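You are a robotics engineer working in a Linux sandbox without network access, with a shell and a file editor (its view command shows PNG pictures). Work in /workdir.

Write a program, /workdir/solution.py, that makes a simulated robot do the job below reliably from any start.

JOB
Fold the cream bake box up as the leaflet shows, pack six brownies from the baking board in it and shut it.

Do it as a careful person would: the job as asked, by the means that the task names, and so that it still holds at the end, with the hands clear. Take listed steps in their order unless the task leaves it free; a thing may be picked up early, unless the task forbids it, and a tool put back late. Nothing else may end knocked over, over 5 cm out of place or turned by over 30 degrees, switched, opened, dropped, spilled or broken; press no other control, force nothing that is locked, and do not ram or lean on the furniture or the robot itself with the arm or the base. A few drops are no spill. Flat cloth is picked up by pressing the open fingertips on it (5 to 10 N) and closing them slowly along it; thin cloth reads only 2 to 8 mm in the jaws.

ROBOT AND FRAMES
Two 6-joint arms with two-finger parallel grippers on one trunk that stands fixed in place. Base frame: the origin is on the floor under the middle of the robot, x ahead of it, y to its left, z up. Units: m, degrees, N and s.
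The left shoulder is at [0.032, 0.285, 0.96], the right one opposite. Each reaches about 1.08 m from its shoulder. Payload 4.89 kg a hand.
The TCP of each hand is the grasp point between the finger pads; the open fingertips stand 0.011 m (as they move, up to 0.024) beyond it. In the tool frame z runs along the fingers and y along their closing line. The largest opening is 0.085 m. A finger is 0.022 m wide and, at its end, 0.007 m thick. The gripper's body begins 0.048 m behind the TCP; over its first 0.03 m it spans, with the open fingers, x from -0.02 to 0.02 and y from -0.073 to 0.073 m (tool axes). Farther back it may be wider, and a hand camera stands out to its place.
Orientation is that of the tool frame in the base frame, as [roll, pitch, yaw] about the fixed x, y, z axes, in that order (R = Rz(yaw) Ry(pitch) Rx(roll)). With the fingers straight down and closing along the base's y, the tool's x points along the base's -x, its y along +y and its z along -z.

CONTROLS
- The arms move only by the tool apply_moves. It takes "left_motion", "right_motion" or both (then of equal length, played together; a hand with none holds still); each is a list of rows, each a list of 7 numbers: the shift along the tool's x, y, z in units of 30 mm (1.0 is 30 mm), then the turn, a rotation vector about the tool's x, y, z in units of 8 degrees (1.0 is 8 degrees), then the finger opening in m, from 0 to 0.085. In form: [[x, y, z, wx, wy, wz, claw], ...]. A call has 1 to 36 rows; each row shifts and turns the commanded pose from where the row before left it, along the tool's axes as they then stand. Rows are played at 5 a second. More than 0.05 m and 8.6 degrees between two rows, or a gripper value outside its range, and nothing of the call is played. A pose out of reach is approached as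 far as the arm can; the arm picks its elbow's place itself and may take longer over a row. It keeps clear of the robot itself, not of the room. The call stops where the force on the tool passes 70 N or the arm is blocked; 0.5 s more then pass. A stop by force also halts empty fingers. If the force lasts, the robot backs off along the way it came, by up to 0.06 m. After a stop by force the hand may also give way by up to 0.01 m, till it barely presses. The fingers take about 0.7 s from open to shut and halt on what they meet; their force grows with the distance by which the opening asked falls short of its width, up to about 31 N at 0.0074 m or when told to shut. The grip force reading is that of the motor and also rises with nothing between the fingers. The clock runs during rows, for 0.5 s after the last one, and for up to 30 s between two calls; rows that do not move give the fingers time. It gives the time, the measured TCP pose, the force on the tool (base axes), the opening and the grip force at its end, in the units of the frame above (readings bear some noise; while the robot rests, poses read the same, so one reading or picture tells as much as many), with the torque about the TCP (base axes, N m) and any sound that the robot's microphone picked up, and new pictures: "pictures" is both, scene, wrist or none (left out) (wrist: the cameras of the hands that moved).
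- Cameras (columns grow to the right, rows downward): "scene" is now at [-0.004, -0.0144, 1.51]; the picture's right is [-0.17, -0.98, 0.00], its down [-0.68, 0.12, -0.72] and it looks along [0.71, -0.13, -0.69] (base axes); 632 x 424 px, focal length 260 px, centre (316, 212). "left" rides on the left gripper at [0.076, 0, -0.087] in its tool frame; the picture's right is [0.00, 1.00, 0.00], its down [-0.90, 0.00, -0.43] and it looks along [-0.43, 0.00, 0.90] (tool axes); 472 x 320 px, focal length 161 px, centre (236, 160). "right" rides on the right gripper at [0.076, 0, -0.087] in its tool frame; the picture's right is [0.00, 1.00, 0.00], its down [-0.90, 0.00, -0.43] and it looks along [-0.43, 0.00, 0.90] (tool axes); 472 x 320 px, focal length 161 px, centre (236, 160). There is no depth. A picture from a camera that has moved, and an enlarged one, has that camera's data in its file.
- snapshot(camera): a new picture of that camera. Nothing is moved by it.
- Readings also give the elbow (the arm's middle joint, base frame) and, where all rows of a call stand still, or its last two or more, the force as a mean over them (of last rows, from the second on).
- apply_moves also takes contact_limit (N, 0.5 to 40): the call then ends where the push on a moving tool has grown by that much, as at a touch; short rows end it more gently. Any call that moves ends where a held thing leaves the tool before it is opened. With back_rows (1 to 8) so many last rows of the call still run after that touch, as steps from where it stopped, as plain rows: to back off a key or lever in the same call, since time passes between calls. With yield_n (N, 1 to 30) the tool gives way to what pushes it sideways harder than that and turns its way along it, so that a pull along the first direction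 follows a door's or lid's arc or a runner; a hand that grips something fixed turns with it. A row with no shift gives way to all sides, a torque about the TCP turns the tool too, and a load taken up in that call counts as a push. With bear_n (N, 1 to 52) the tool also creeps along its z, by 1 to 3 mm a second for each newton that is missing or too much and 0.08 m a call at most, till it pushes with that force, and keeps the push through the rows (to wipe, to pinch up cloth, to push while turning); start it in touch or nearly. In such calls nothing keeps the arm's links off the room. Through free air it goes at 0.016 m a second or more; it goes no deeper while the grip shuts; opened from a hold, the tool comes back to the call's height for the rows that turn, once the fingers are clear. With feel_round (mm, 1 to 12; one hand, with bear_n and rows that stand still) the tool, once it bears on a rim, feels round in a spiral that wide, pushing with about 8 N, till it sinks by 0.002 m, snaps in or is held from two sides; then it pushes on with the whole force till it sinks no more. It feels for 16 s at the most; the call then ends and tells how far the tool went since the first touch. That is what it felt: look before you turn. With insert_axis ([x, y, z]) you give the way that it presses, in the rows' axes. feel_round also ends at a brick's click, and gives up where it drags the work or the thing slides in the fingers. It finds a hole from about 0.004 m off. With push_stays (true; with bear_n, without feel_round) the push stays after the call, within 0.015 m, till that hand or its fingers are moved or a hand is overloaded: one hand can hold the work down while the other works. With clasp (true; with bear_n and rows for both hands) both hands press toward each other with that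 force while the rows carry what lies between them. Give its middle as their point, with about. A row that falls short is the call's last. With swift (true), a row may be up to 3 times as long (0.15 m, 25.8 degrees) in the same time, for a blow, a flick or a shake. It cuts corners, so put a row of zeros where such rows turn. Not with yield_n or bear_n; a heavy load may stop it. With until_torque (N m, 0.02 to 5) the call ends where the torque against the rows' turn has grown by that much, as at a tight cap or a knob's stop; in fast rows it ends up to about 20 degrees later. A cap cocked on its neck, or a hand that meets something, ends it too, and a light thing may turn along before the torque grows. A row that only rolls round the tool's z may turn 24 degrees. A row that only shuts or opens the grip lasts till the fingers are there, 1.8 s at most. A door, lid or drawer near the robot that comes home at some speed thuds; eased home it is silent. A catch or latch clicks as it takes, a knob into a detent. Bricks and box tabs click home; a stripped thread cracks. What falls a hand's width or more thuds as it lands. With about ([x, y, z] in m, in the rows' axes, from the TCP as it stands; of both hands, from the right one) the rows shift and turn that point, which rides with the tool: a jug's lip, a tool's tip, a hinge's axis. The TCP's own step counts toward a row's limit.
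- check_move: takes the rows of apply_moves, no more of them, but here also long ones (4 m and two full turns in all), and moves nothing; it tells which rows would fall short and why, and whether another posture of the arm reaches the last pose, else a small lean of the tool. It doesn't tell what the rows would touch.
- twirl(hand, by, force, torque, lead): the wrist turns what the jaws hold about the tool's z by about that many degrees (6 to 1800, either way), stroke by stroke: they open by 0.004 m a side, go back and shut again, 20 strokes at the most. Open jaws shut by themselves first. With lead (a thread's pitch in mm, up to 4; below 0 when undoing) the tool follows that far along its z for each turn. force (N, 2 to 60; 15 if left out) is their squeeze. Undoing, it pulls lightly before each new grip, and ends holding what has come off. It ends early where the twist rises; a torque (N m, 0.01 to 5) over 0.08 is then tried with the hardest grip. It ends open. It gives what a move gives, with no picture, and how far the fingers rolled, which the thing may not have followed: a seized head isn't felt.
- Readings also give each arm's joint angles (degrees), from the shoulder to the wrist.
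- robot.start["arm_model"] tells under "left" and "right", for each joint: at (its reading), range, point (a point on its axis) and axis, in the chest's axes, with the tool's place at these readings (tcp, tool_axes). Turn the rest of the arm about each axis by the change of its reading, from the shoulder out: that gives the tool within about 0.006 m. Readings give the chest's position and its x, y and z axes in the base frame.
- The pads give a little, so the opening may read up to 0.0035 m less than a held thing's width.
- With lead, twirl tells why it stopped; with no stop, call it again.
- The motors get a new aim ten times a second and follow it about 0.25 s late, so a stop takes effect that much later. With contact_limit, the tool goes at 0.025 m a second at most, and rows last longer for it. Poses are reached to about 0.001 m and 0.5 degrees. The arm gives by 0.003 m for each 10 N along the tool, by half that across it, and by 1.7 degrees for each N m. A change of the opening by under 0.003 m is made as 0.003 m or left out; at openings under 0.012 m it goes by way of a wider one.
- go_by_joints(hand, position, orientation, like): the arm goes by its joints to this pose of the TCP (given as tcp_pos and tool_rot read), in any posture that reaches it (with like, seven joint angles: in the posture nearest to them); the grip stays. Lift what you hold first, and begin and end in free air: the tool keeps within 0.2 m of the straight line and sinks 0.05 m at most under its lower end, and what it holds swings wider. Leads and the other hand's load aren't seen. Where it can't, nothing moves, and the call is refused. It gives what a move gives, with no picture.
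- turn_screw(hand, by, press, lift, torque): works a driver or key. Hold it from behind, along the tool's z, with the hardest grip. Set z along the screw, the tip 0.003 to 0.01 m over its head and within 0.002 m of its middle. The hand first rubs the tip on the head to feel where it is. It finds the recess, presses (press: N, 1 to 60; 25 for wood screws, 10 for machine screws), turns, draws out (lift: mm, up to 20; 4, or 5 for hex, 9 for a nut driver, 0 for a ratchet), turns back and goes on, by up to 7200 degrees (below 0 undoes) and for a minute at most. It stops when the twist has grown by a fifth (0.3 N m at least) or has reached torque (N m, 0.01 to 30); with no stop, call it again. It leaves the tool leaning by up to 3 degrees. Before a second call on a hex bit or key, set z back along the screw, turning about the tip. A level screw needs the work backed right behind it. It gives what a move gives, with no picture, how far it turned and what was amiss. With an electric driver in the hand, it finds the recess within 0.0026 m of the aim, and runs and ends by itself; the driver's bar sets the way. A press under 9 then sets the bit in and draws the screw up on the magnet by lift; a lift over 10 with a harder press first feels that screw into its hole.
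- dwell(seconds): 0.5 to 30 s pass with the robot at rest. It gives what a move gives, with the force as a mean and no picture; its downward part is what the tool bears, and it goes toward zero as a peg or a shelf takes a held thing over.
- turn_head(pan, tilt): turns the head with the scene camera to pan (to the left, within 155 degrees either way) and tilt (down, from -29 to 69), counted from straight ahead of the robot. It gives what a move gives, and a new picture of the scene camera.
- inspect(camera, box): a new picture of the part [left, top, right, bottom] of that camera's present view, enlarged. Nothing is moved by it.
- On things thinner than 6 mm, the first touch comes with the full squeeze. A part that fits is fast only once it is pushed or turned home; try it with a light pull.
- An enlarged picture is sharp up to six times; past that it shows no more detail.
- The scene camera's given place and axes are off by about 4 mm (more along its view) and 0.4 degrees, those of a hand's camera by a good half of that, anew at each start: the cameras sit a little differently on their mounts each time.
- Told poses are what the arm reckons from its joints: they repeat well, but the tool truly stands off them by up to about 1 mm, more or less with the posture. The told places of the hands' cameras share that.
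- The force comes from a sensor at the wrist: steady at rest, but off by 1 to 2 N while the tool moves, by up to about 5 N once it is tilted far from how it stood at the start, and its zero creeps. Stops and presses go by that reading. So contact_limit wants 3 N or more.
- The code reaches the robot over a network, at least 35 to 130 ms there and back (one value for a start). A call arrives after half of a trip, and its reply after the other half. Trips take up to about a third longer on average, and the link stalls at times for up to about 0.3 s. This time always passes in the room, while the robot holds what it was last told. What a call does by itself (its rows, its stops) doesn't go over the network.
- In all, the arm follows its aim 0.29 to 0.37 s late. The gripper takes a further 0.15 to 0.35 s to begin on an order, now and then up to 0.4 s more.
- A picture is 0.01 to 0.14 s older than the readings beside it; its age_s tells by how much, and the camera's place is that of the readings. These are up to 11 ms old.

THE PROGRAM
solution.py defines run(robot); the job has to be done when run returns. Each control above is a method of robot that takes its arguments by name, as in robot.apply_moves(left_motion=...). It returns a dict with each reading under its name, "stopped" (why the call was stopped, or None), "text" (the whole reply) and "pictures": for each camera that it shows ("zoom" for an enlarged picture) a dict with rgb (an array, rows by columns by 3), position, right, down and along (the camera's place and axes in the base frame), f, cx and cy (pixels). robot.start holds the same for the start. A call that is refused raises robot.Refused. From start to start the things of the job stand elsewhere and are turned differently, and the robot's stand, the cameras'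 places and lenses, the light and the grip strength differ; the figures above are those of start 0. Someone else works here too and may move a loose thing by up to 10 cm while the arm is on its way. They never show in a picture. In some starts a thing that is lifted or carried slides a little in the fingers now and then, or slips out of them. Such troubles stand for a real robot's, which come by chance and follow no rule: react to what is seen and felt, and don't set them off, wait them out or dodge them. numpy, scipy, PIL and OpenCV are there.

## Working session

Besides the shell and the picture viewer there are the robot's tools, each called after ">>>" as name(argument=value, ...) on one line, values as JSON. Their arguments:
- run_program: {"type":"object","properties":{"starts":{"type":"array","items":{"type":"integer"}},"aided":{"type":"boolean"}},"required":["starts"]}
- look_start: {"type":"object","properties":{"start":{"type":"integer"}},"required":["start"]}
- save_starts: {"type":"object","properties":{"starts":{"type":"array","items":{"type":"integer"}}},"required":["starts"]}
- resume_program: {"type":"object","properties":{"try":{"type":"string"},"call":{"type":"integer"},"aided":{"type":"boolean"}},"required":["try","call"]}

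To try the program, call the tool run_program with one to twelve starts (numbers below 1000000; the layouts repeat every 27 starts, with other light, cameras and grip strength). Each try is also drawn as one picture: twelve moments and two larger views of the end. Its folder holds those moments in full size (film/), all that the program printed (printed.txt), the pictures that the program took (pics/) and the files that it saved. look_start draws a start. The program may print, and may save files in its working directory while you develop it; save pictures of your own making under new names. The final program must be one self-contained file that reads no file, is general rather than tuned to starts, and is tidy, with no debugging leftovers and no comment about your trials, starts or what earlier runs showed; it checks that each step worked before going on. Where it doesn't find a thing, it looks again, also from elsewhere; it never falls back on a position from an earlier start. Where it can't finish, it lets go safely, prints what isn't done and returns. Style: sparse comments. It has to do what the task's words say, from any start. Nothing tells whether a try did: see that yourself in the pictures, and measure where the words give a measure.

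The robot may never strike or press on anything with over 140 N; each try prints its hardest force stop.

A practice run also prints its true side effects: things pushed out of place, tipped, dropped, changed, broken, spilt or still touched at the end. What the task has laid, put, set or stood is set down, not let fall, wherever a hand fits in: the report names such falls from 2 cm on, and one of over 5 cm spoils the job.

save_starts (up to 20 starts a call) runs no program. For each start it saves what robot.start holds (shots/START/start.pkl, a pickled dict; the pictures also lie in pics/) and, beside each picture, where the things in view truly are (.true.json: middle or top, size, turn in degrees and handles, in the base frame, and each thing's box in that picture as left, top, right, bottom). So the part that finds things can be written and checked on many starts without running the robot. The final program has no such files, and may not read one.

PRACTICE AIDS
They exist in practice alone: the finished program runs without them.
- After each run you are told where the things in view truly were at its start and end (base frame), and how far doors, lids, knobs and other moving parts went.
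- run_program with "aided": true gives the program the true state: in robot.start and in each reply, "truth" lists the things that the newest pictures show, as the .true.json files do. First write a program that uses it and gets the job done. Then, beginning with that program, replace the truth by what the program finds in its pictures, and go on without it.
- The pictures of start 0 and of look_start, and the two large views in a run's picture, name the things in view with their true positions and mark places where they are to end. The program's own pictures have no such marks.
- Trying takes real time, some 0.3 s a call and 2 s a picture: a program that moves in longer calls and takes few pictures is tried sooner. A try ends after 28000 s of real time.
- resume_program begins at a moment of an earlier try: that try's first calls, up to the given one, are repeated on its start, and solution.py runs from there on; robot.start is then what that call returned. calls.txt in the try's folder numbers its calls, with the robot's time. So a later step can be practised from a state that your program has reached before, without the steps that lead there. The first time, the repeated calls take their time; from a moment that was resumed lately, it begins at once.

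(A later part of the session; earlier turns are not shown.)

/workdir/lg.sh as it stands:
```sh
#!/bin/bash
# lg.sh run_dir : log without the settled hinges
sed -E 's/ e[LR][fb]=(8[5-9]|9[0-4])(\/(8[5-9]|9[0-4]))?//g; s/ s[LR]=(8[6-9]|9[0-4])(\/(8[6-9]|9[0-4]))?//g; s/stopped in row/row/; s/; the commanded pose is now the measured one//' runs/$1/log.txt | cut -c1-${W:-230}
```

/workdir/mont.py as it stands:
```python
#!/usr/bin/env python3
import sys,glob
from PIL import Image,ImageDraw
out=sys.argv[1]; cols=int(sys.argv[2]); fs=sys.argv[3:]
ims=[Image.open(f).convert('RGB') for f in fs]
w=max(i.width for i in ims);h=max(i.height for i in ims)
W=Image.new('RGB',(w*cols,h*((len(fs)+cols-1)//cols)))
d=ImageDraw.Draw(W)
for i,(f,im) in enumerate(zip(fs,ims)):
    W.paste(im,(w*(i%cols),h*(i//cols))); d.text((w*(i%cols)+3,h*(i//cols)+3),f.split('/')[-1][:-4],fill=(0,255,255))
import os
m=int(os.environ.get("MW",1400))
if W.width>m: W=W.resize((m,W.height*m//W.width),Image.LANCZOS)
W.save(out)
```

```bash
cd /workdir && cat src/b_vision.py
```

```text
# ---------------------------------------------------------------- shapes

class Shape:
    """Convex faces on hinged parts. A state gives x, y, z, yaw and the hinges' angles."""

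    def __init__(self, hinges, faces, spacing):
        self.hinges = hinges
        self.parts = ['base', *hinges]
        self.faces = [(self.parts.index(part), np.array(corners, float), np.array(normal, float))
                      for part, corners, normal, _ in faces]
        self.inward = []
        marks = []
        for face, ((part, corners, normal), (*_, folds)) in enumerate(zip(self.faces, faces)):
            sides = np.roll(corners, -1, 0) - corners
            outs = unit(np.cross(sides, normal))
            outs *= np.sign((corners[0] - corners.mean(0)) @ outs[0])
            self.inward.append(-outs)
            for k, (corner, side, out) in enumerate(zip(corners, sides, outs)):
                count = max(1, int(np.linalg.norm(side) / spacing))
                marks += [(part, face, k not in folds, *(corner + side * (i + 0.5) / count), *unit(side), *out, *normal)
                          for i in range(count)]
        marks = np.array(marks)
        self.part, self.face, self.cut = marks[:, 0].astype(int), marks[:, 1].astype(int), marks[:, 2] > 0
        self.mark, self.along, self.out, self.normal = np.split(marks[:, 3:], 4, 1)

    def place(self, state):
        turns, shifts = [turn(UP, state['yaw'])], [vec(state['x'], state['y'], state['z'])]
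        for name, (parent, point, axis) in self.hinges.items():
            k = self.parts.index(parent)
            turns.append(turns[k] @ turn(axis, state[name]))
            shifts.append(shifts[k] + (turns[k] - turns[-1]) @ point)
        return np.array(turns), np.array(shifts)

    def points(self, state, chosen=slice(None)):
        turns, shifts = self.place(state)
        part = self.part[chosen]
        return np.einsum('nij,nj->ni', turns[part], self.mark[chosen]) + shifts[part]

    def polygons(self, state):
        turns, shifts = self.place(state)
        return [corners @ turns[part].T + shifts[part] for part, corners, _ in self.faces]

    def first_hit(self, state, eye, targets):
        """The share of the way from the eye to each target at which a face is met."""
        turns, shifts = self.place(state)
        first = np.full(len(targets), np.inf)
        for (part, corners, normal), inward in zip(self.faces, self.inward):
            start, rays = (eye - shifts[part]) @ turns[part], (targets - eye) @ turns[part]
            share = ((corners[0] - start) @ normal) / (rays @ normal + 1e-9)
            inside = ((start + rays * share[:, None]) @ inward.T > (corners * inward).sum(1) - 0.3).all(1)
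            first = np.where(inside & (share > 0), np.minimum(first, share), first)
        return first

    def riding_on(self, hinge):
        """The parts that this hinge moves."""
        parts = [hinge]
        for name, (parent, _, _) in self.hinges.items():
            parts += [name] if parent in parts else []
        return parts

    def edges(self, state, picture, parts=None):
        """The edge points that should show in a picture, their pixels, outward directions and mm per pixel."""
        among = np.flatnonzero(np.isin(self.part, [self.parts.index(part) for part in parts or self.parts]))
        turns = self.place(state)[0][self.part[among]]
        along, out, normal = (np.einsum('nij,nj->ni', turns, v[among]) for v in (self.along, self.out, self.normal))
        points, eye = self.points(state, among), picture.eye
        distance = np.linalg.norm(eye - points, axis=1)
        sight = (eye - points) / distance[:, None]
        across = unit(np.cross(along, sight))
        across *= np.sign((across * out).sum(1))[:, None]
        hidden = self.first_hit(state, eye, points - across) < 1 - 6 / distance
        beyond = self.first_hit(state, eye, points + across * 4.5)
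        dark_rim = self.cut[among] & (-(across * normal).sum(1) > 0.35) & (beyond > 1 - 3 / distance)
        pixels = picture.project(points)
        shown = ((normal * sight).sum(1) > 0.15) & ~hidden & (np.isinf(beyond) | dark_rim) & picture.holds(pixels)
        chosen = np.flatnonzero(shown & (sample(picture.grey, pixels) < 0.5))
        tangent = unit(picture.project(points + along) - pixels)[chosen]
        outward = tangent[:, ::-1] * (1, -1)
        outward *= np.sign((outward * (picture.project(points + across) - pixels)[chosen]).sum(1))[:, None]
        return among[chosen], pixels[chosen], outward, distance[chosen] / picture.f


def rectangle(x0, x1, y0, y1):
    return [(x0, y0), (x1, y0), (x1, y1), (x0, y1)]


def card_shape():
    """The blank: origin under the middle of the base, y toward the lid."""
    hinges, faces = {}, []

    def panel(name, outline, folds, parent=None, at=None, out=None):
        if parent:
            hinges[name] = parent, vec(*at, 1.5), np.cross(out, UP)
        for z, normal in ((3, UP), (0, -UP)):
            faces.append((name, [(x, y, z) for x, y in outline], normal, folds))

    panel('base', rectangle(-86.5, 86.5, -91.5, 91.5), (0, 1, 2, 3))
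    panel('front', rectangle(-86.5, 86.5, -142.5, -91.5), (0, 2), 'base', (0, -91.5), -Y)
    panel('top', rectangle(-82.5, 82.5, -149.5, -142.5), (0, 2), 'front', (0, -142.5), -Y)
    panel('inner', rectangle(-82.5, 82.5, -198, -149.5), (0, 2), 'top', (0, -149.5), -Y)
    panel('back', rectangle(-86.5, 86.5, 91.5, 142.7), (0, 2), 'base', (0, 91.5), Y)
    panel('lid', rectangle(-82, 82, 142.7, 315.3), (0, 1, 2, 3), 'back', (0, 142.7), Y)
    panel('flap', [(-77, 315.3), (77, 315.3), (66, 358), (-66, 358)], (0,), 'lid', (0, 315.3), Y)
    wing = [(82, 309), (82, 148.5), (90, 151), (98.5, 156.5), (106.5, 164), (114.5, 176), (125, 196), (125, 292.5)]
    for s in (-1, 1):
        panel('inner', rectangle(s * 29, s * 65, -201.5, -197), (1, 2, 3))
        panel(('side', s), rectangle(s * 86.5, s * 138, -88, 88), (0, 2, 3), 'base', (s * 86.5, 0), s * X)
        panel(('wing', s), [(s * x, y) for x, y in wing], (0,), 'lid', (s * 82.1, 0), s * X)
        for t, end in ((-1, 148.5), (1, 146.5)):
            ear = [(89, 88), (136, 88), (136, end - 20), (126, end), (89, end)]
            panel(('ear', s, t), [(s * x, t * y) for x, y in ear], (0,), ('side', s), (0, t * 88.1), t * Y)
    return Shape(hinges, faces, 7)


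def block_shape(length, width, height, spacing):
    low, high = ([(x, y, z) for x, y in rectangle(-length / 2, length / 2, -width / 2, width / 2)] for z in (0, height))
    faces = [('base', high, UP, range(4))]
    for k, normal in enumerate((-Y, X, Y, -X)):
        faces.append(('base', [low[k], low[(k + 1) % 4], high[(k + 1) % 4], high[k]], normal, range(4)))
    return Shape({}, faces, spacing)


CARD = card_shape()
BROWNIE = block_shape(42.5, 51.5, 22, 4)
BOARD = block_shape(150, 250, 10, 8)
TABLE = 740.0
RIM = 10.0
TABLE_GRID = np.array([(x, y, TABLE) for x in range(690, 1060, 10) for y in range(-500, 500, 10)])


def frame_of(state):
    return Frame(state['x'], state['y'], state['z'], state['yaw'])


def at_frame(state, frame):
    return {**state, 'x': frame.origin[0], 'y': frame.origin[1], 'yaw': frame.yaw}


# ---------------------------------------------------------------- pictures

def sample(image, pixels):
    grid = np.asarray(pixels, np.float32).reshape(-1, 2)
    padded = np.resize(grid, (len(grid) // 1000 + 1, 1000, 2))
    values = cv2.remap(image, padded, None, cv2.INTER_LINEAR, borderMode=cv2.BORDER_REPLICATE)
    return values.reshape(-1)[:len(grid)].reshape(np.shape(pixels)[:-1])


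class Picture:
    """A picture with its camera. The mount is that camera's correction: a shift and a turn in its own axes."""

    def __init__(self, data, mount, solids):
        self.mount = mount
        self.origin = vec(*data['position']) * 1000
        self.axes = np.column_stack([data['right'], data['down'], data['along']])
        self.f, self.centre = data['f'], vec(data['cx'], data['cy']) - 0.5
        rgb = cv2.GaussianBlur(data['rgb'].astype(np.float32), (0, 0), 0.7)
        self.size = vec(rgb.shape[1], rgb.shape[0])
        red, green, blue = cv2.split(rgb + 4)
        seen = self.project(TABLE_GRID)
        r, g, b = (sample(channel, seen) for channel in (red, green, blue))
        top = self.holds(seen) & (g < 0.76 * r) & (b > 0.75 * g) & (r > 50)
        if top.sum() > 20:
            r, g, b = r[top], g[top], b[top]
            level, tint = float(np.percentile(r, 65)), (0.63 / float(np.median(g / r)), 0.58 / float(np.median(b / r)))
        else:
            level, tint = 160.0, (1.0, 1.0)
        self.red, self.green, self.blue = red, green, blue = red / level, green * tint[0] / level, blue * tint[1] / level
        self.pale = (green + blue) / 2 - 0.605 * red
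        grey = blue > red * np.interp(red, (0.3, 0.6, 0.95, 1.1), (0.72, 0.9, 0.95, 1.1))
        self.grey = cv2.morphologyEx(grey.astype(np.float32), cv2.MORPH_OPEN, np.ones((4, 4)))
        for solid in solids:
            if ((solid - self.origin) @ self.axes[:, 2]).min() > 3:
                cv2.fillConvexPoly(self.grey, cv2.convexHull(self.project(solid).astype(np.int32)), 1)
        self.cream = ((self.pale > 0.16 * red) & (red > 0.4)).astype(np.float32) * (1 - self.grey)
        self.wood = np.clip((green - blue) / red, 0, 1)

    def brown(self):
        pitch = (self.origin[2] - TABLE) / max(-self.axes[2, 2], 0.5) / self.f
        wide, speck = (np.ones((max(2, int(size / pitch)),) * 2) for size in (130, 6))
        dark = 1 - cv2.morphologyEx(self.red, cv2.MORPH_OPEN, speck) / cv2.morphologyEx(self.red, cv2.MORPH_CLOSE, wide)
        hue = (self.green > 0.675 * self.red) & (self.pale < 0.19 * self.red)
        return np.clip((dark - 0.2) / 0.2, 0, 1) * hue * (1 - self.grey)

    @property
    def eye(self):
        return self.origin + self.axes @ self.mount[:3]

    def project(self, points):
        local = (points - self.eye) @ (self.axes @ Rotation.from_rotvec(self.mount[3:], degrees=True).as_matrix())
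        return local[..., :2] / np.maximum(local[..., 2:], 1) * self.f + self.centre

    def holds(self, pixels):
        return ((pixels > 3) & (pixels < self.size - 4)).all(-1)

    def strike_out(self, brownie):
        """Take a known brownie out of the brown image."""
        corners = (np.vstack(BROWNIE.polygons(brownie))[:, None] + BALL * 5).reshape(-1, 3)
        cv2.fillConvexPoly(self.brown, cv2.convexHull(self.project(corners).astype(np.int32)), 0)

    def read(self, image, points):
        pixels = self.project(points)
        return sample(image, pixels) * self.holds(pixels)


def card_look(picture):
    """The image that falls at the card's edges, by how much at least, and where the card may be."""
    return picture.pale, 0.035, picture.cream


def brownie_look(picture):
    return -np.log(picture.red + 0.1), 0.08, picture.brown


def board_look(picture):
    return picture.green - 0.63 * picture.red, 0.04, (picture.wood > 0.11).astype(np.float32)


def find_edges(picture, look, pixels, outward, pitch, reach):
    """How far out each edge really lies, in pixels, and whether it was found."""
    feature, least, inside = look(picture)
    limit = np.maximum(reach / pitch, 1.5)
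    steps = np.arange(-2 * int(limit.max() + 2), 2 * int(limit.max() + 2) + 1) / 2
    lines = pixels[:, None] + outward[:, None] * steps[:, None]
    sideways = (outward[:, ::-1] * (1, -1) * np.maximum(1.3 / pitch, 1)[:, None])[:, None]
    profile = sum(sample(feature, lines + k * sideways) for k in (-1, 0, 1)) / 3
    fall = profile[:, :-4] - profile[:, 4:]
    steps, lines = steps[2:-2], lines[:, 2:-2]
    peak = (fall >= np.roll(fall, 1, 1)) & (fall > np.roll(fall, -1, 1)) & (fall > least)
    peak &= np.abs(steps) <= limit[:, None]
    peak &= sample(inside, lines - 2.5 * outward[:, None]) > 0.5
    peak &= sample(picture.grey, lines + 2.5 * outward[:, None]) < 0.5
    merit = peak * np.sqrt(np.maximum(fall, 0)) * (1.3 - (steps / limit[:, None]) ** 2)
    best = np.clip(merit.argmax(1), 1, len(steps) - 2)
    a, b, c = (fall[np.arange(len(best)), best + k] for k in (-1, 0, 1))
    return steps[best] + np.clip((a - c) / (4 * np.minimum(a - 2 * b + c, -1e-6)), -0.5, 0.5), peak.any(1)


def fit(shape, look, state, pictures, slack, reaches=(10, 6, 4, 2.5, 2.5), mounts=()):
    """Fit a shape to the edges in the pictures.

    slack tells how far each free value may be off; mounts lists (mount, slack) for cameras to correct too.
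    Returns the state and, for each part, how many edge points should show and how many of them were found.
    """
    names = list(slack)
    prior = np.concatenate([[state[name] for name in names], *(np.zeros(6) for _ in mounts)])
    loose = np.concatenate([list(slack.values()), *(s for _, s in mounts)])
    values = np.concatenate([prior[:len(names)], *(m for m, _ in mounts)])

    def use(values):
        for k, (mount, _) in enumerate(mounts):
            mount[:] = values[len(names) + 6 * k:][:6]
        return {**state, **dict(zip(names, values))}

    def misses(values):
        now = use(values)
        return np.concatenate([((picture.project(shape.points(now, chosen)) - pixels) * scale).sum(1)
                               for picture, chosen, pixels, scale in matches])

    support = {part: np.zeros(2) for part in shape.parts}
    for reach in reaches:
        now, matches, expected = use(values), [], []
        for picture in pictures:
            chosen, pixels, outward, pitch = shape.edges(now, picture)
            if len(chosen):
                offset, found = find_edges(picture, look, pixels, outward, pitch, reach)
                scale = outward * (pitch / np.hypot(1, 0.5 * pitch) * np.where(shape.cut[chosen], 1, 0.7))[:, None]
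                if found.any():
                    matches.append((picture, chosen[found], (pixels + outward * offset[:, None])[found], scale[found]))
                expected += list(chosen)
        if not matches:
            return now, support
        slope = np.column_stack([misses(values + 0.01 * e) for e in np.eye(len(values))])
        miss = misses(values)
        slope = (slope - miss[:, None]) / 0.01
        change = np.zeros(len(values))
        for width in reach * vec(1, 0.6, 0.4, 0.3, 0.25, 0.25):
            weight = 0.4 / (1 + ((miss + slope @ change) / width) ** 2) ** 1.5
            change = np.linalg.solve(slope.T * weight @ slope + np.diag(loose ** -2.0),
                                     (prior - values) / loose ** 2 - slope.T * weight @ miss)
        values = values + change
    good = np.concatenate([chosen for _, chosen, _, _ in matches])[np.abs(misses(values)) < 1.5]
    for k, part in enumerate(shape.parts):
        support[part] = vec((shape.part[expected] == k).sum(), (shape.part[good] == k).sum())
    return use(values), support


def scan_hinge(state, pictures, hinge, low, high):
    """The angle of one hinge of the card that the edges in the pictures bear out best."""
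    parts = CARD.riding_on(hinge)
    moved = np.linalg.norm(CARD.points({**state, hinge: state[hinge] + 1}) - CARD.points(state), axis=1).max()

    def merit(angle):
        total = -abs(angle - state[hinge]) / 30
        for picture in pictures:
            chosen, pixels, outward, pitch = CARD.edges({**state, hinge: angle}, picture, parts)
            if len(chosen):
                offset, found = find_edges(picture, card_look, pixels, outward, pitch, 3)
                total += (found * (1 - (offset * pitch / 4.5) ** 2) - 0.4).sum()
        return total

    return max([state[hinge], low, *span(low, high, 3.5 / moved)], key=merit)


def search(shape, state, picture, image, reach, swing, step):
    """The shift and turn of the shape that best puts its outline round the bright part of the image."""
    chosen, pixels, outward, pitch = shape.edges(state, picture)
    if not len(chosen):
        return state
    every = slice(None, None, max(1, len(chosen) // 90))
    chosen, pitch = chosen[every], np.median(pitch)
    frame = frame_of(state)
    points, along = frame.local(shape.points(state, chosen)), outward[every]
    image = cv2.GaussianBlur(image, (0, 0), max(0.5, 0.35 * step / pitch))
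    offsets = np.arange(-reach, reach + 0.1, step)
    shifts = np.array([(x, y, 0) for x in offsets for y in offsets])
    radius = np.linalg.norm(points[:, :2], axis=1).max()
    best = -np.inf, frame
    for yaw in span(-swing, swing, np.degrees(1.2 * step / radius)):
        turned = frame.child(0, 0, yaw)
        edge = picture.project(turned.world(points) + shifts[:, None])
        out = along @ turn(UP, yaw)[:2, :2] * max(1.5, 0.7 * step / pitch)
        scores = ((sample(image, edge - out) - sample(image, edge + out)) * picture.holds(edge)).mean(1)
        if scores.max() > best[0]:
            best = scores.max(), Frame(*(frame.origin + shifts[scores.argmax()]), turned.yaw)
    return at_frame(state, best[1])


def share_found(support, parts=None):
    expected, found = sum(count for part, count in support.items() if parts is None or part in parts)
    return found / max(expected, 8)


def locate_card(guess, pictures, loose, unknown):
    """Fit the card. Loose hinges may have moved a little; unknown ones lie anywhere in their given ranges."""
    slack = {'x': 12, 'y': 12, 'yaw': 5, **{hinge: 3 for hinge in (*loose, *unknown)}}
    state, support = fit(CARD, card_look, guess, pictures, slack)
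    if unknown:
        for hinge, (low, high) in unknown.items():
            state[hinge] = scan_hinge(state, pictures, hinge, low, high)
        state, support = fit(CARD, card_look, state, pictures, slack, (4, 2.5, 2.5))
    return state, support


def find_table_edge(picture, guess, reach, swing, step):
    """The table's near edge as a frame whose x points into the table, and how well its wooden rim shows."""
    lengths = np.arange(-400, 401, 10.0)
    depths = np.arange(-reach, reach + 0.1, step)
    grid = np.stack(np.meshgrid(depths + RIM, lengths, [0.0], indexing='ij'), -1)[:, :, 0]
    width = max(2.5, 1.5 * step)
    best = 0, guess
    for yaw in span(-swing, swing, step / 6):
        frame = guess.child(0, 0, yaw)
        points = frame.world(grid)
        rim, top = (picture.read(picture.wood, points + k * width * frame.R[:, 0]) for k in (-1, 1))
        valid = (rim > 0) & (top > 0) & (top < 0.2)
        scores = (np.clip(rim - top, 0, 0.3) * valid).sum(1) / max(valid.sum(1).max(), 20)
        if scores.max() > best[0]:
            best = scores.max(), frame.child(depths[scores.argmax()], 0, 0)
    return best[1], best[0]


def top_of(brownie):
    return frame_of(brownie).world([(x, y, 23) for x in range(-18, 19, 4) for y in range(-22, 23, 4)])


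def settle_brownie(guess, picture, slack):
    """The brownie that lies almost as guessed, or None."""
    state, support = fit(BROWNIE, brownie_look, guess, [picture], slack, (7, 5, 3, 2.5))
    if picture.read(picture.brown, top_of(state)).mean() > 0.45 and share_found(support) > 0.3:
        return {**state, 'support': share_found(support)}


def fit_brownie(guess, picture, reach):
    """The brownie near the guess, or None."""
    rough = search(BROWNIE, guess, picture, picture.brown, reach, 90, 3)
    fits = [settle_brownie({**rough, 'yaw': rough['yaw'] + extra}, picture, {'x': 10, 'y': 10, 'yaw': 20}) for extra in (0, 90)]
    return max(filter(None, fits), key=lambda state: state['support'], default=None)


def distinct(brownies):
    kept = []
    for state in sorted(brownies, key=lambda state: -state['support']):
        if all(np.hypot(state['x'] - other['x'], state['y'] - other['y']) > 41 for other in kept):
            kept.append(state)
    return kept


def find_brownies(picture, table, floor_at):
    """All brownies in the picture; floor_at gives the height of what lies under a point."""
    grid = table.world(np.stack(np.meshgrid(np.arange(0, 560, 3.0), np.arange(-900, 600, 3.0), [20.0]), -1)[:, :, 0])
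    brown = cv2.GaussianBlur(picture.read(picture.brown, grid).astype(np.float32), (0, 0), 4.5)
    found = []
    for _ in range(20):
        spot = np.unravel_index(brown.argmax(), brown.shape)
        if brown[spot] < 0.4:
            break
        x, y, _ = grid[spot]
        state = fit_brownie({'x': x, 'y': y, 'z': floor_at(grid[spot]), 'yaw': 0.0}, picture, 15)
        found += [state] if state else []
        brown[np.linalg.norm(grid - grid[spot], axis=-1) < 30] = 0
    return distinct(found)


def find_board(picture, guess, reach):
    wood = np.clip((picture.wood - 0.08) / 0.08, 0, 1) * (1 - picture.cream)
    rough = search(BOARD, guess, picture, np.maximum(wood, picture.brown).astype(np.float32), reach, 90, 12)
    state, support = fit(BOARD, board_look, rough, [picture], {'x': 20, 'y': 20, 'yaw': 10}, (14, 10, 6, 4))
    return state, share_found(support)
```

```bash
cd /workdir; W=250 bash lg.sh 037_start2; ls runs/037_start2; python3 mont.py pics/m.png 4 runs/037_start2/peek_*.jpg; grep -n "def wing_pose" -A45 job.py
```

```text
== 8 shut #388 t=0 real=381
    peek#392 wR=39 back=21 x=739 y=40 {'l': ([168, 0, 191], [0, 0, -2], 44)}
    peek#394 x=739 y=40 {'l': ([95, -45, 150], [-1, 0, -2], 44)}
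  #395 t=787 here e=(2.1,-1.9,-0.0) sup=0.89/232 d=1.9
    peek#398 x=739 y=40 {'l': ([95, -45, 72], [-1, 4, 16], 45)}
  #399 t=792 here e=(2.0,-1.9,-0.0) sup=0.91/224 d=1.8
    peek#402 x=739 y=40 {'l': ([95, -45, 72], [-1, 4, 16], 45), 'r': ([-231, 308, 208], [-1, -1, 0], 0)}
    peek#404 flap=88 lid=-1 wL=39 x=739 y=40 {'l': ([95, -45, 71], [-1, 3, 16], 45), 'r': ([-25, 341, 91], [0, -2, -1], 0)}
    peek#406 flap=88 lid=4 wL=39 x=739 y=40 {'l': ([95, -45, 71], [0, 3, 16], 45), 'r': ([-25, 273, 148], [0, -2, -1], 0)}
    peek#408 flap=88 lid=10 wL=39 wR=39 x=740 y=40 {'l': ([95, -46, 71], [0, 3, 16], 45), 'r': ([-25, 164, 219], [0, -1, -2], 0)}
    peek#410 flap=88 lid=15 wL=39 wR=39 x=740 y=40 {'l': ([95, -46, 71], [-1, 3, 16], 45), 'r': ([-26, 70, 222], [0, -1, -1], 0)}
    peek#412 flap=88 lid=15 wL=39 wR=39 x=740 y=40 {'l': ([95, -46, 71], [-1, 3, 16], 45), 'r': ([-26, 70, 223], [0, -1, -1], 0)}
    peek#414 flap=88 lid=9 wL=39 wR=39 x=740 y=40 {'l': ([95, -46, 71], [0, 3, 16], 45), 'r': ([-26, 118, 226], [0, -2, -1], 0)}
    peek#416 flap=88 lid=3 wL=39 x=740 y=40 {'l': ([95, -46, 71], [0, 3, 16], 45), 'r': ([-25, 308, 156], [0, -2, -2], 0)}
  #419 t=825 find_box e=(2.1,-2.1,-0.0) sup=0.91/186 back=39/39 lid=3 flap=90 wL=40 wR=39
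  #419 t=825 find_box e=(2.3,-2.0,0.0) sup=0.89/186 back=40/39 lid=1 flap=90 wL=40 wR=38
   #420 ! row 2 (left hand): left
    peek#426 wR=39 flap=88 lid=3 back=39 wL=39 x=740 y=40 {'l': ([155, 215, 203], [-2, 0, -4], 0)}
    peek#430 wR=39 flap=88 lid=3 wL=39 back=39 x=740 y=40 {'r': ([-200, 219, 239], [2, -1, 1], 0)}
    peek#432 wL=39 wR=39 flap=88 lid=3 back=39 x=740 y=40 {'r': ([-155, 215, 137], [3, -1, 1], 0)}
  #433 t=845 here e=(2.4,-2.0,0.2) sup=0.89/193 d=0.4
    peek#435 wL=43 wR=40 flap=88 lid=4 back=49 x=744 y=38 {'l': ([106, 209, 145], [3, 0, -5], 0), 'r': ([-106, 208, 146], [-3, -1, 3], 0)}
    peek#437 wL=40 wR=39 lid=9 flap=88 x=744 y=40 {'l': ([105, 83, 185], [-2, 0, -3], 0), 'r': ([-105, 83, 184], [2, 0, 0], 0)}
    peek#439 wR=28 wL=28 lid=59 flap=88 x=760 y=45 {'l': ([106, -17, 126], [-2, 1, -3], 0), 'r': ([-106, -17, 126], [1, 0, 3], 0)}
    peek#441 wR=28 wL=24 x=762 y=45 {'l': ([146, -30, 113], [-2, 0, -4], 0), 'r': ([-145, -30, 112], [3, -1, 0], 0)}
  #444 t=863 find_box  sup=0.52/132 back=89 lid=32 flap=90 wL=88 wR=88
  #444 t=863 find_box  sup=0.08/109 back=39 lid=20 flap=90 wL=40 wR=39
    peek#448 wR=28 lid=32 flap=88 x=762 y=45 {'l': ([136, 4, 156], [-2, 0, -3], 0)}
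    peek#452 wL=24 wR=28 x=762 y=45 {'r': ([-137, 5, 155], [3, -1, 1], 0)}
  #453 t=874 here e=(1.7,10.8,0.1) sup=0.51/128 d=1.4
    peek#455 wR=28 wL=24 x=762 y=45 {'l': ([105, 4, 155], [-3, 0, -4], 0), 'r': ([-106, 5, 154], [2, -1, 0], 0)}
    peek#457 x=762 y=45 {'l': ([131, -31, 106], [-3, 0, -4], 0), 'r': ([-131, -30, 105], [3, -1, 1], 0)}
  #461 t=886 find_box  sup=0.52/126 back=89 lid=30 flap=90 wL=88 wR=88
  #461 t=886 find_box  sup=0.54/134 back=89 lid=30 flap=90 wL=88 wR=88
    peek#465 wR=28 lid=32 flap=88 x=762 y=45 {'l': ([137, 7, 158], [-2, 0, -3], 0)}
    peek#469 wR=28 wL=24 x=762 y=45 {'r': ([-137, 8, 157], [3, -1, 1], 0)}
  #470 t=898 here e=(1.5,10.8,0.2) sup=0.53/137 d=0.2
    peek#472 wR=28 wL=24 lid=32 x=762 y=45 {'l': ([106, 8, 158], [-2, 0, -4], 0), 'r': ([-106, 8, 157], [2, -1, 0], 0)}
    peek#474 x=762 y=45 {'l': ([125, -31, 102], [-3, 0, -4], 0), 'r': ([-125, -31, 101], [3, -2, 0], 0)}
    peek#476 wR=28 x=762 y=45 {'l': ([147, -31, 112], [-3, 0, -4], 0), 'r': ([-146, -31, 112], [3, -1, 0], 0)}
  #479 t=911 find_box  sup=0.50/128 back=89 lid=30 flap=90 wL=88 wR=88
  #479 t=911 find_box  sup=0.49/139 back=90 lid=30 flap=90 wL=88 wR=88
  #482 t=913 find_box  sup=0.49/132 back=89 lid=30 flap=90 wL=88 wR=88
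  #483 t=913 find_box  sup=0.50/138 back=90 lid=31 flap=90 wL=88 wR=88
  #485 t=913 find_box  sup=0.54/134 back=89 lid=33 flap=90 wL=88 wR=88
  #486 t=913 find_box  sup=0.48/135 back=90 lid=30 flap=90 wL=88 wR=88
    peek#490 wR=28 lid=32 flap=88 back=41 wL=24 x=762 y=45 {'l': ([137, 2, 153], [-2, 0, -4], 0)}
    peek#494 wR=28 wL=24 lid=32 flap=88 back=41 x=762 y=45 {'r': ([-138, 3, 152], [3, -1, 0], 0)}
  #495 t=928 here e=(1.6,10.8,-0.0) sup=0.51/131 d=1.0
    peek#497 wR=28 wL=24 lid=32 flap=88 back=41 x=762 y=45 {'l': ([106, 2, 153], [-1, 0, -4], 0), 'r': ([-107, 2, 152], [2, -1, 0], 0)}
    peek#499 wR=28 wL=24 back=41 lid=32 x=762 y=45 {'l': ([132, -31, 106], [-2, -1, -4], 0), 'r': ([-132, -31, 104], [3, -1, 0], 0)}
  #503 t=940 find_box  sup=0.52/133 back=89 lid=30 flap=90 wL=88 wR=88
  #503 t=940 find_box  sup=0.49/130 back=89 lid=32 flap=90 wL=88 wR=88
  #506 t=942 find_box  sup=0.53/133 back=89 lid=30 flap=90 wL=88 wR=88
  #507 t=942 find_box  sup=0.49/136 back=89 lid=30 flap=90 wL=88 wR=88
STOP shut Trouble('tucking the wings in did not work')
== end #507 t=942 real=687
calls.txt
dump.pkl
film
film.png
log.txt
peek_392.jpg
peek_394.jpg
peek_398.jpg
peek_402.jpg
peek_404.jpg
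peek_406.jpg
peek_408.jpg
peek_410.jpg
peek_412.jpg
peek_414.jpg
peek_416.jpg
peek_426.jpg
peek_430.jpg
peek_432.jpg
peek_435.jpg
peek_437.jpg
peek_439.jpg
peek_441.jpg
peek_448.jpg
peek_452.jpg
peek_455.jpg
peek_457.jpg
peek_465.jpg
peek_469.jpg
peek_472.jpg
peek_474.jpg
peek_476.jpg
peek_490.jpg
peek_494.jpg
peek_497.jpg
peek_499.jpg
pics
printed.txt
solution.py
states.txt
177:    def wing_pose(s,sx,bw,lid,a,w=28,u=125,out=0,e=38):
178-        F=s.F; t=bw+lid; U=A(0,cos(t),sin(t)); N=A(0,-sin(t),cos(t)); X=A(sx,0,0)
179-        p=A(sx*82.1,91.5+51.2*cos(bw),1.5+51.2*sin(bw))+U*u+(X*cos(a)+N*sin(a))*w+(X*sin(a)-N*cos(a))*1.5+X*out
180-        d=-(X*cos(e)+UP*sin(e)); n=-X*sin(e)+UP*cos(e)
181-        return F.tip(p-n*7,natural(F,axes(d,n),s.T.R@A(-1,0,0)),0)
182-    def lid_point(s,bw,lid,u,w):
183-        t=bw+lid
184-        return A(0,91.5+51.2*cos(bw),1.5+51.2*sin(bw))+A(0,cos(t),sin(t))*u+A(0,-sin(t),cos(t))*w
185-    def poke(s,p,normal,d):
186-        R=natural(s.F,axes(d,UP),s.T.R@A(-1,0,0))
187-        corner=max((R@A(x,y,0) for x in(-11,11) for y in(-7,7)),key=lambda c:-c@normal)
188-        return s.F.tip(p-normal*(corner@normal),R,0)
189-    def top_pose(s,sx,bw,lid,off=0,u=135):
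190-        t=bw+lid; M=A(0,sin(t),-cos(t))
191-        return s.poke(s.lid_point(bw,lid,u,-1.5-off)+(sx*15,0,0),M,-A(sx*.55,.35,.75))
192-    def flap_pose(s,sx,bw,lid,a,off=0,r=17):
193-        t=bw+lid+a; M=A(0,sin(t),-cos(t))
194-        return s.poke(s.lid_point(bw,lid,172.8,0)+A(0,cos(t),sin(t))*r+M*(1.5+off)+(sx*40,0,0),M,-A(sx*cos(42)*cos(25),-cos(42)*sin(25),sin(42)))
```

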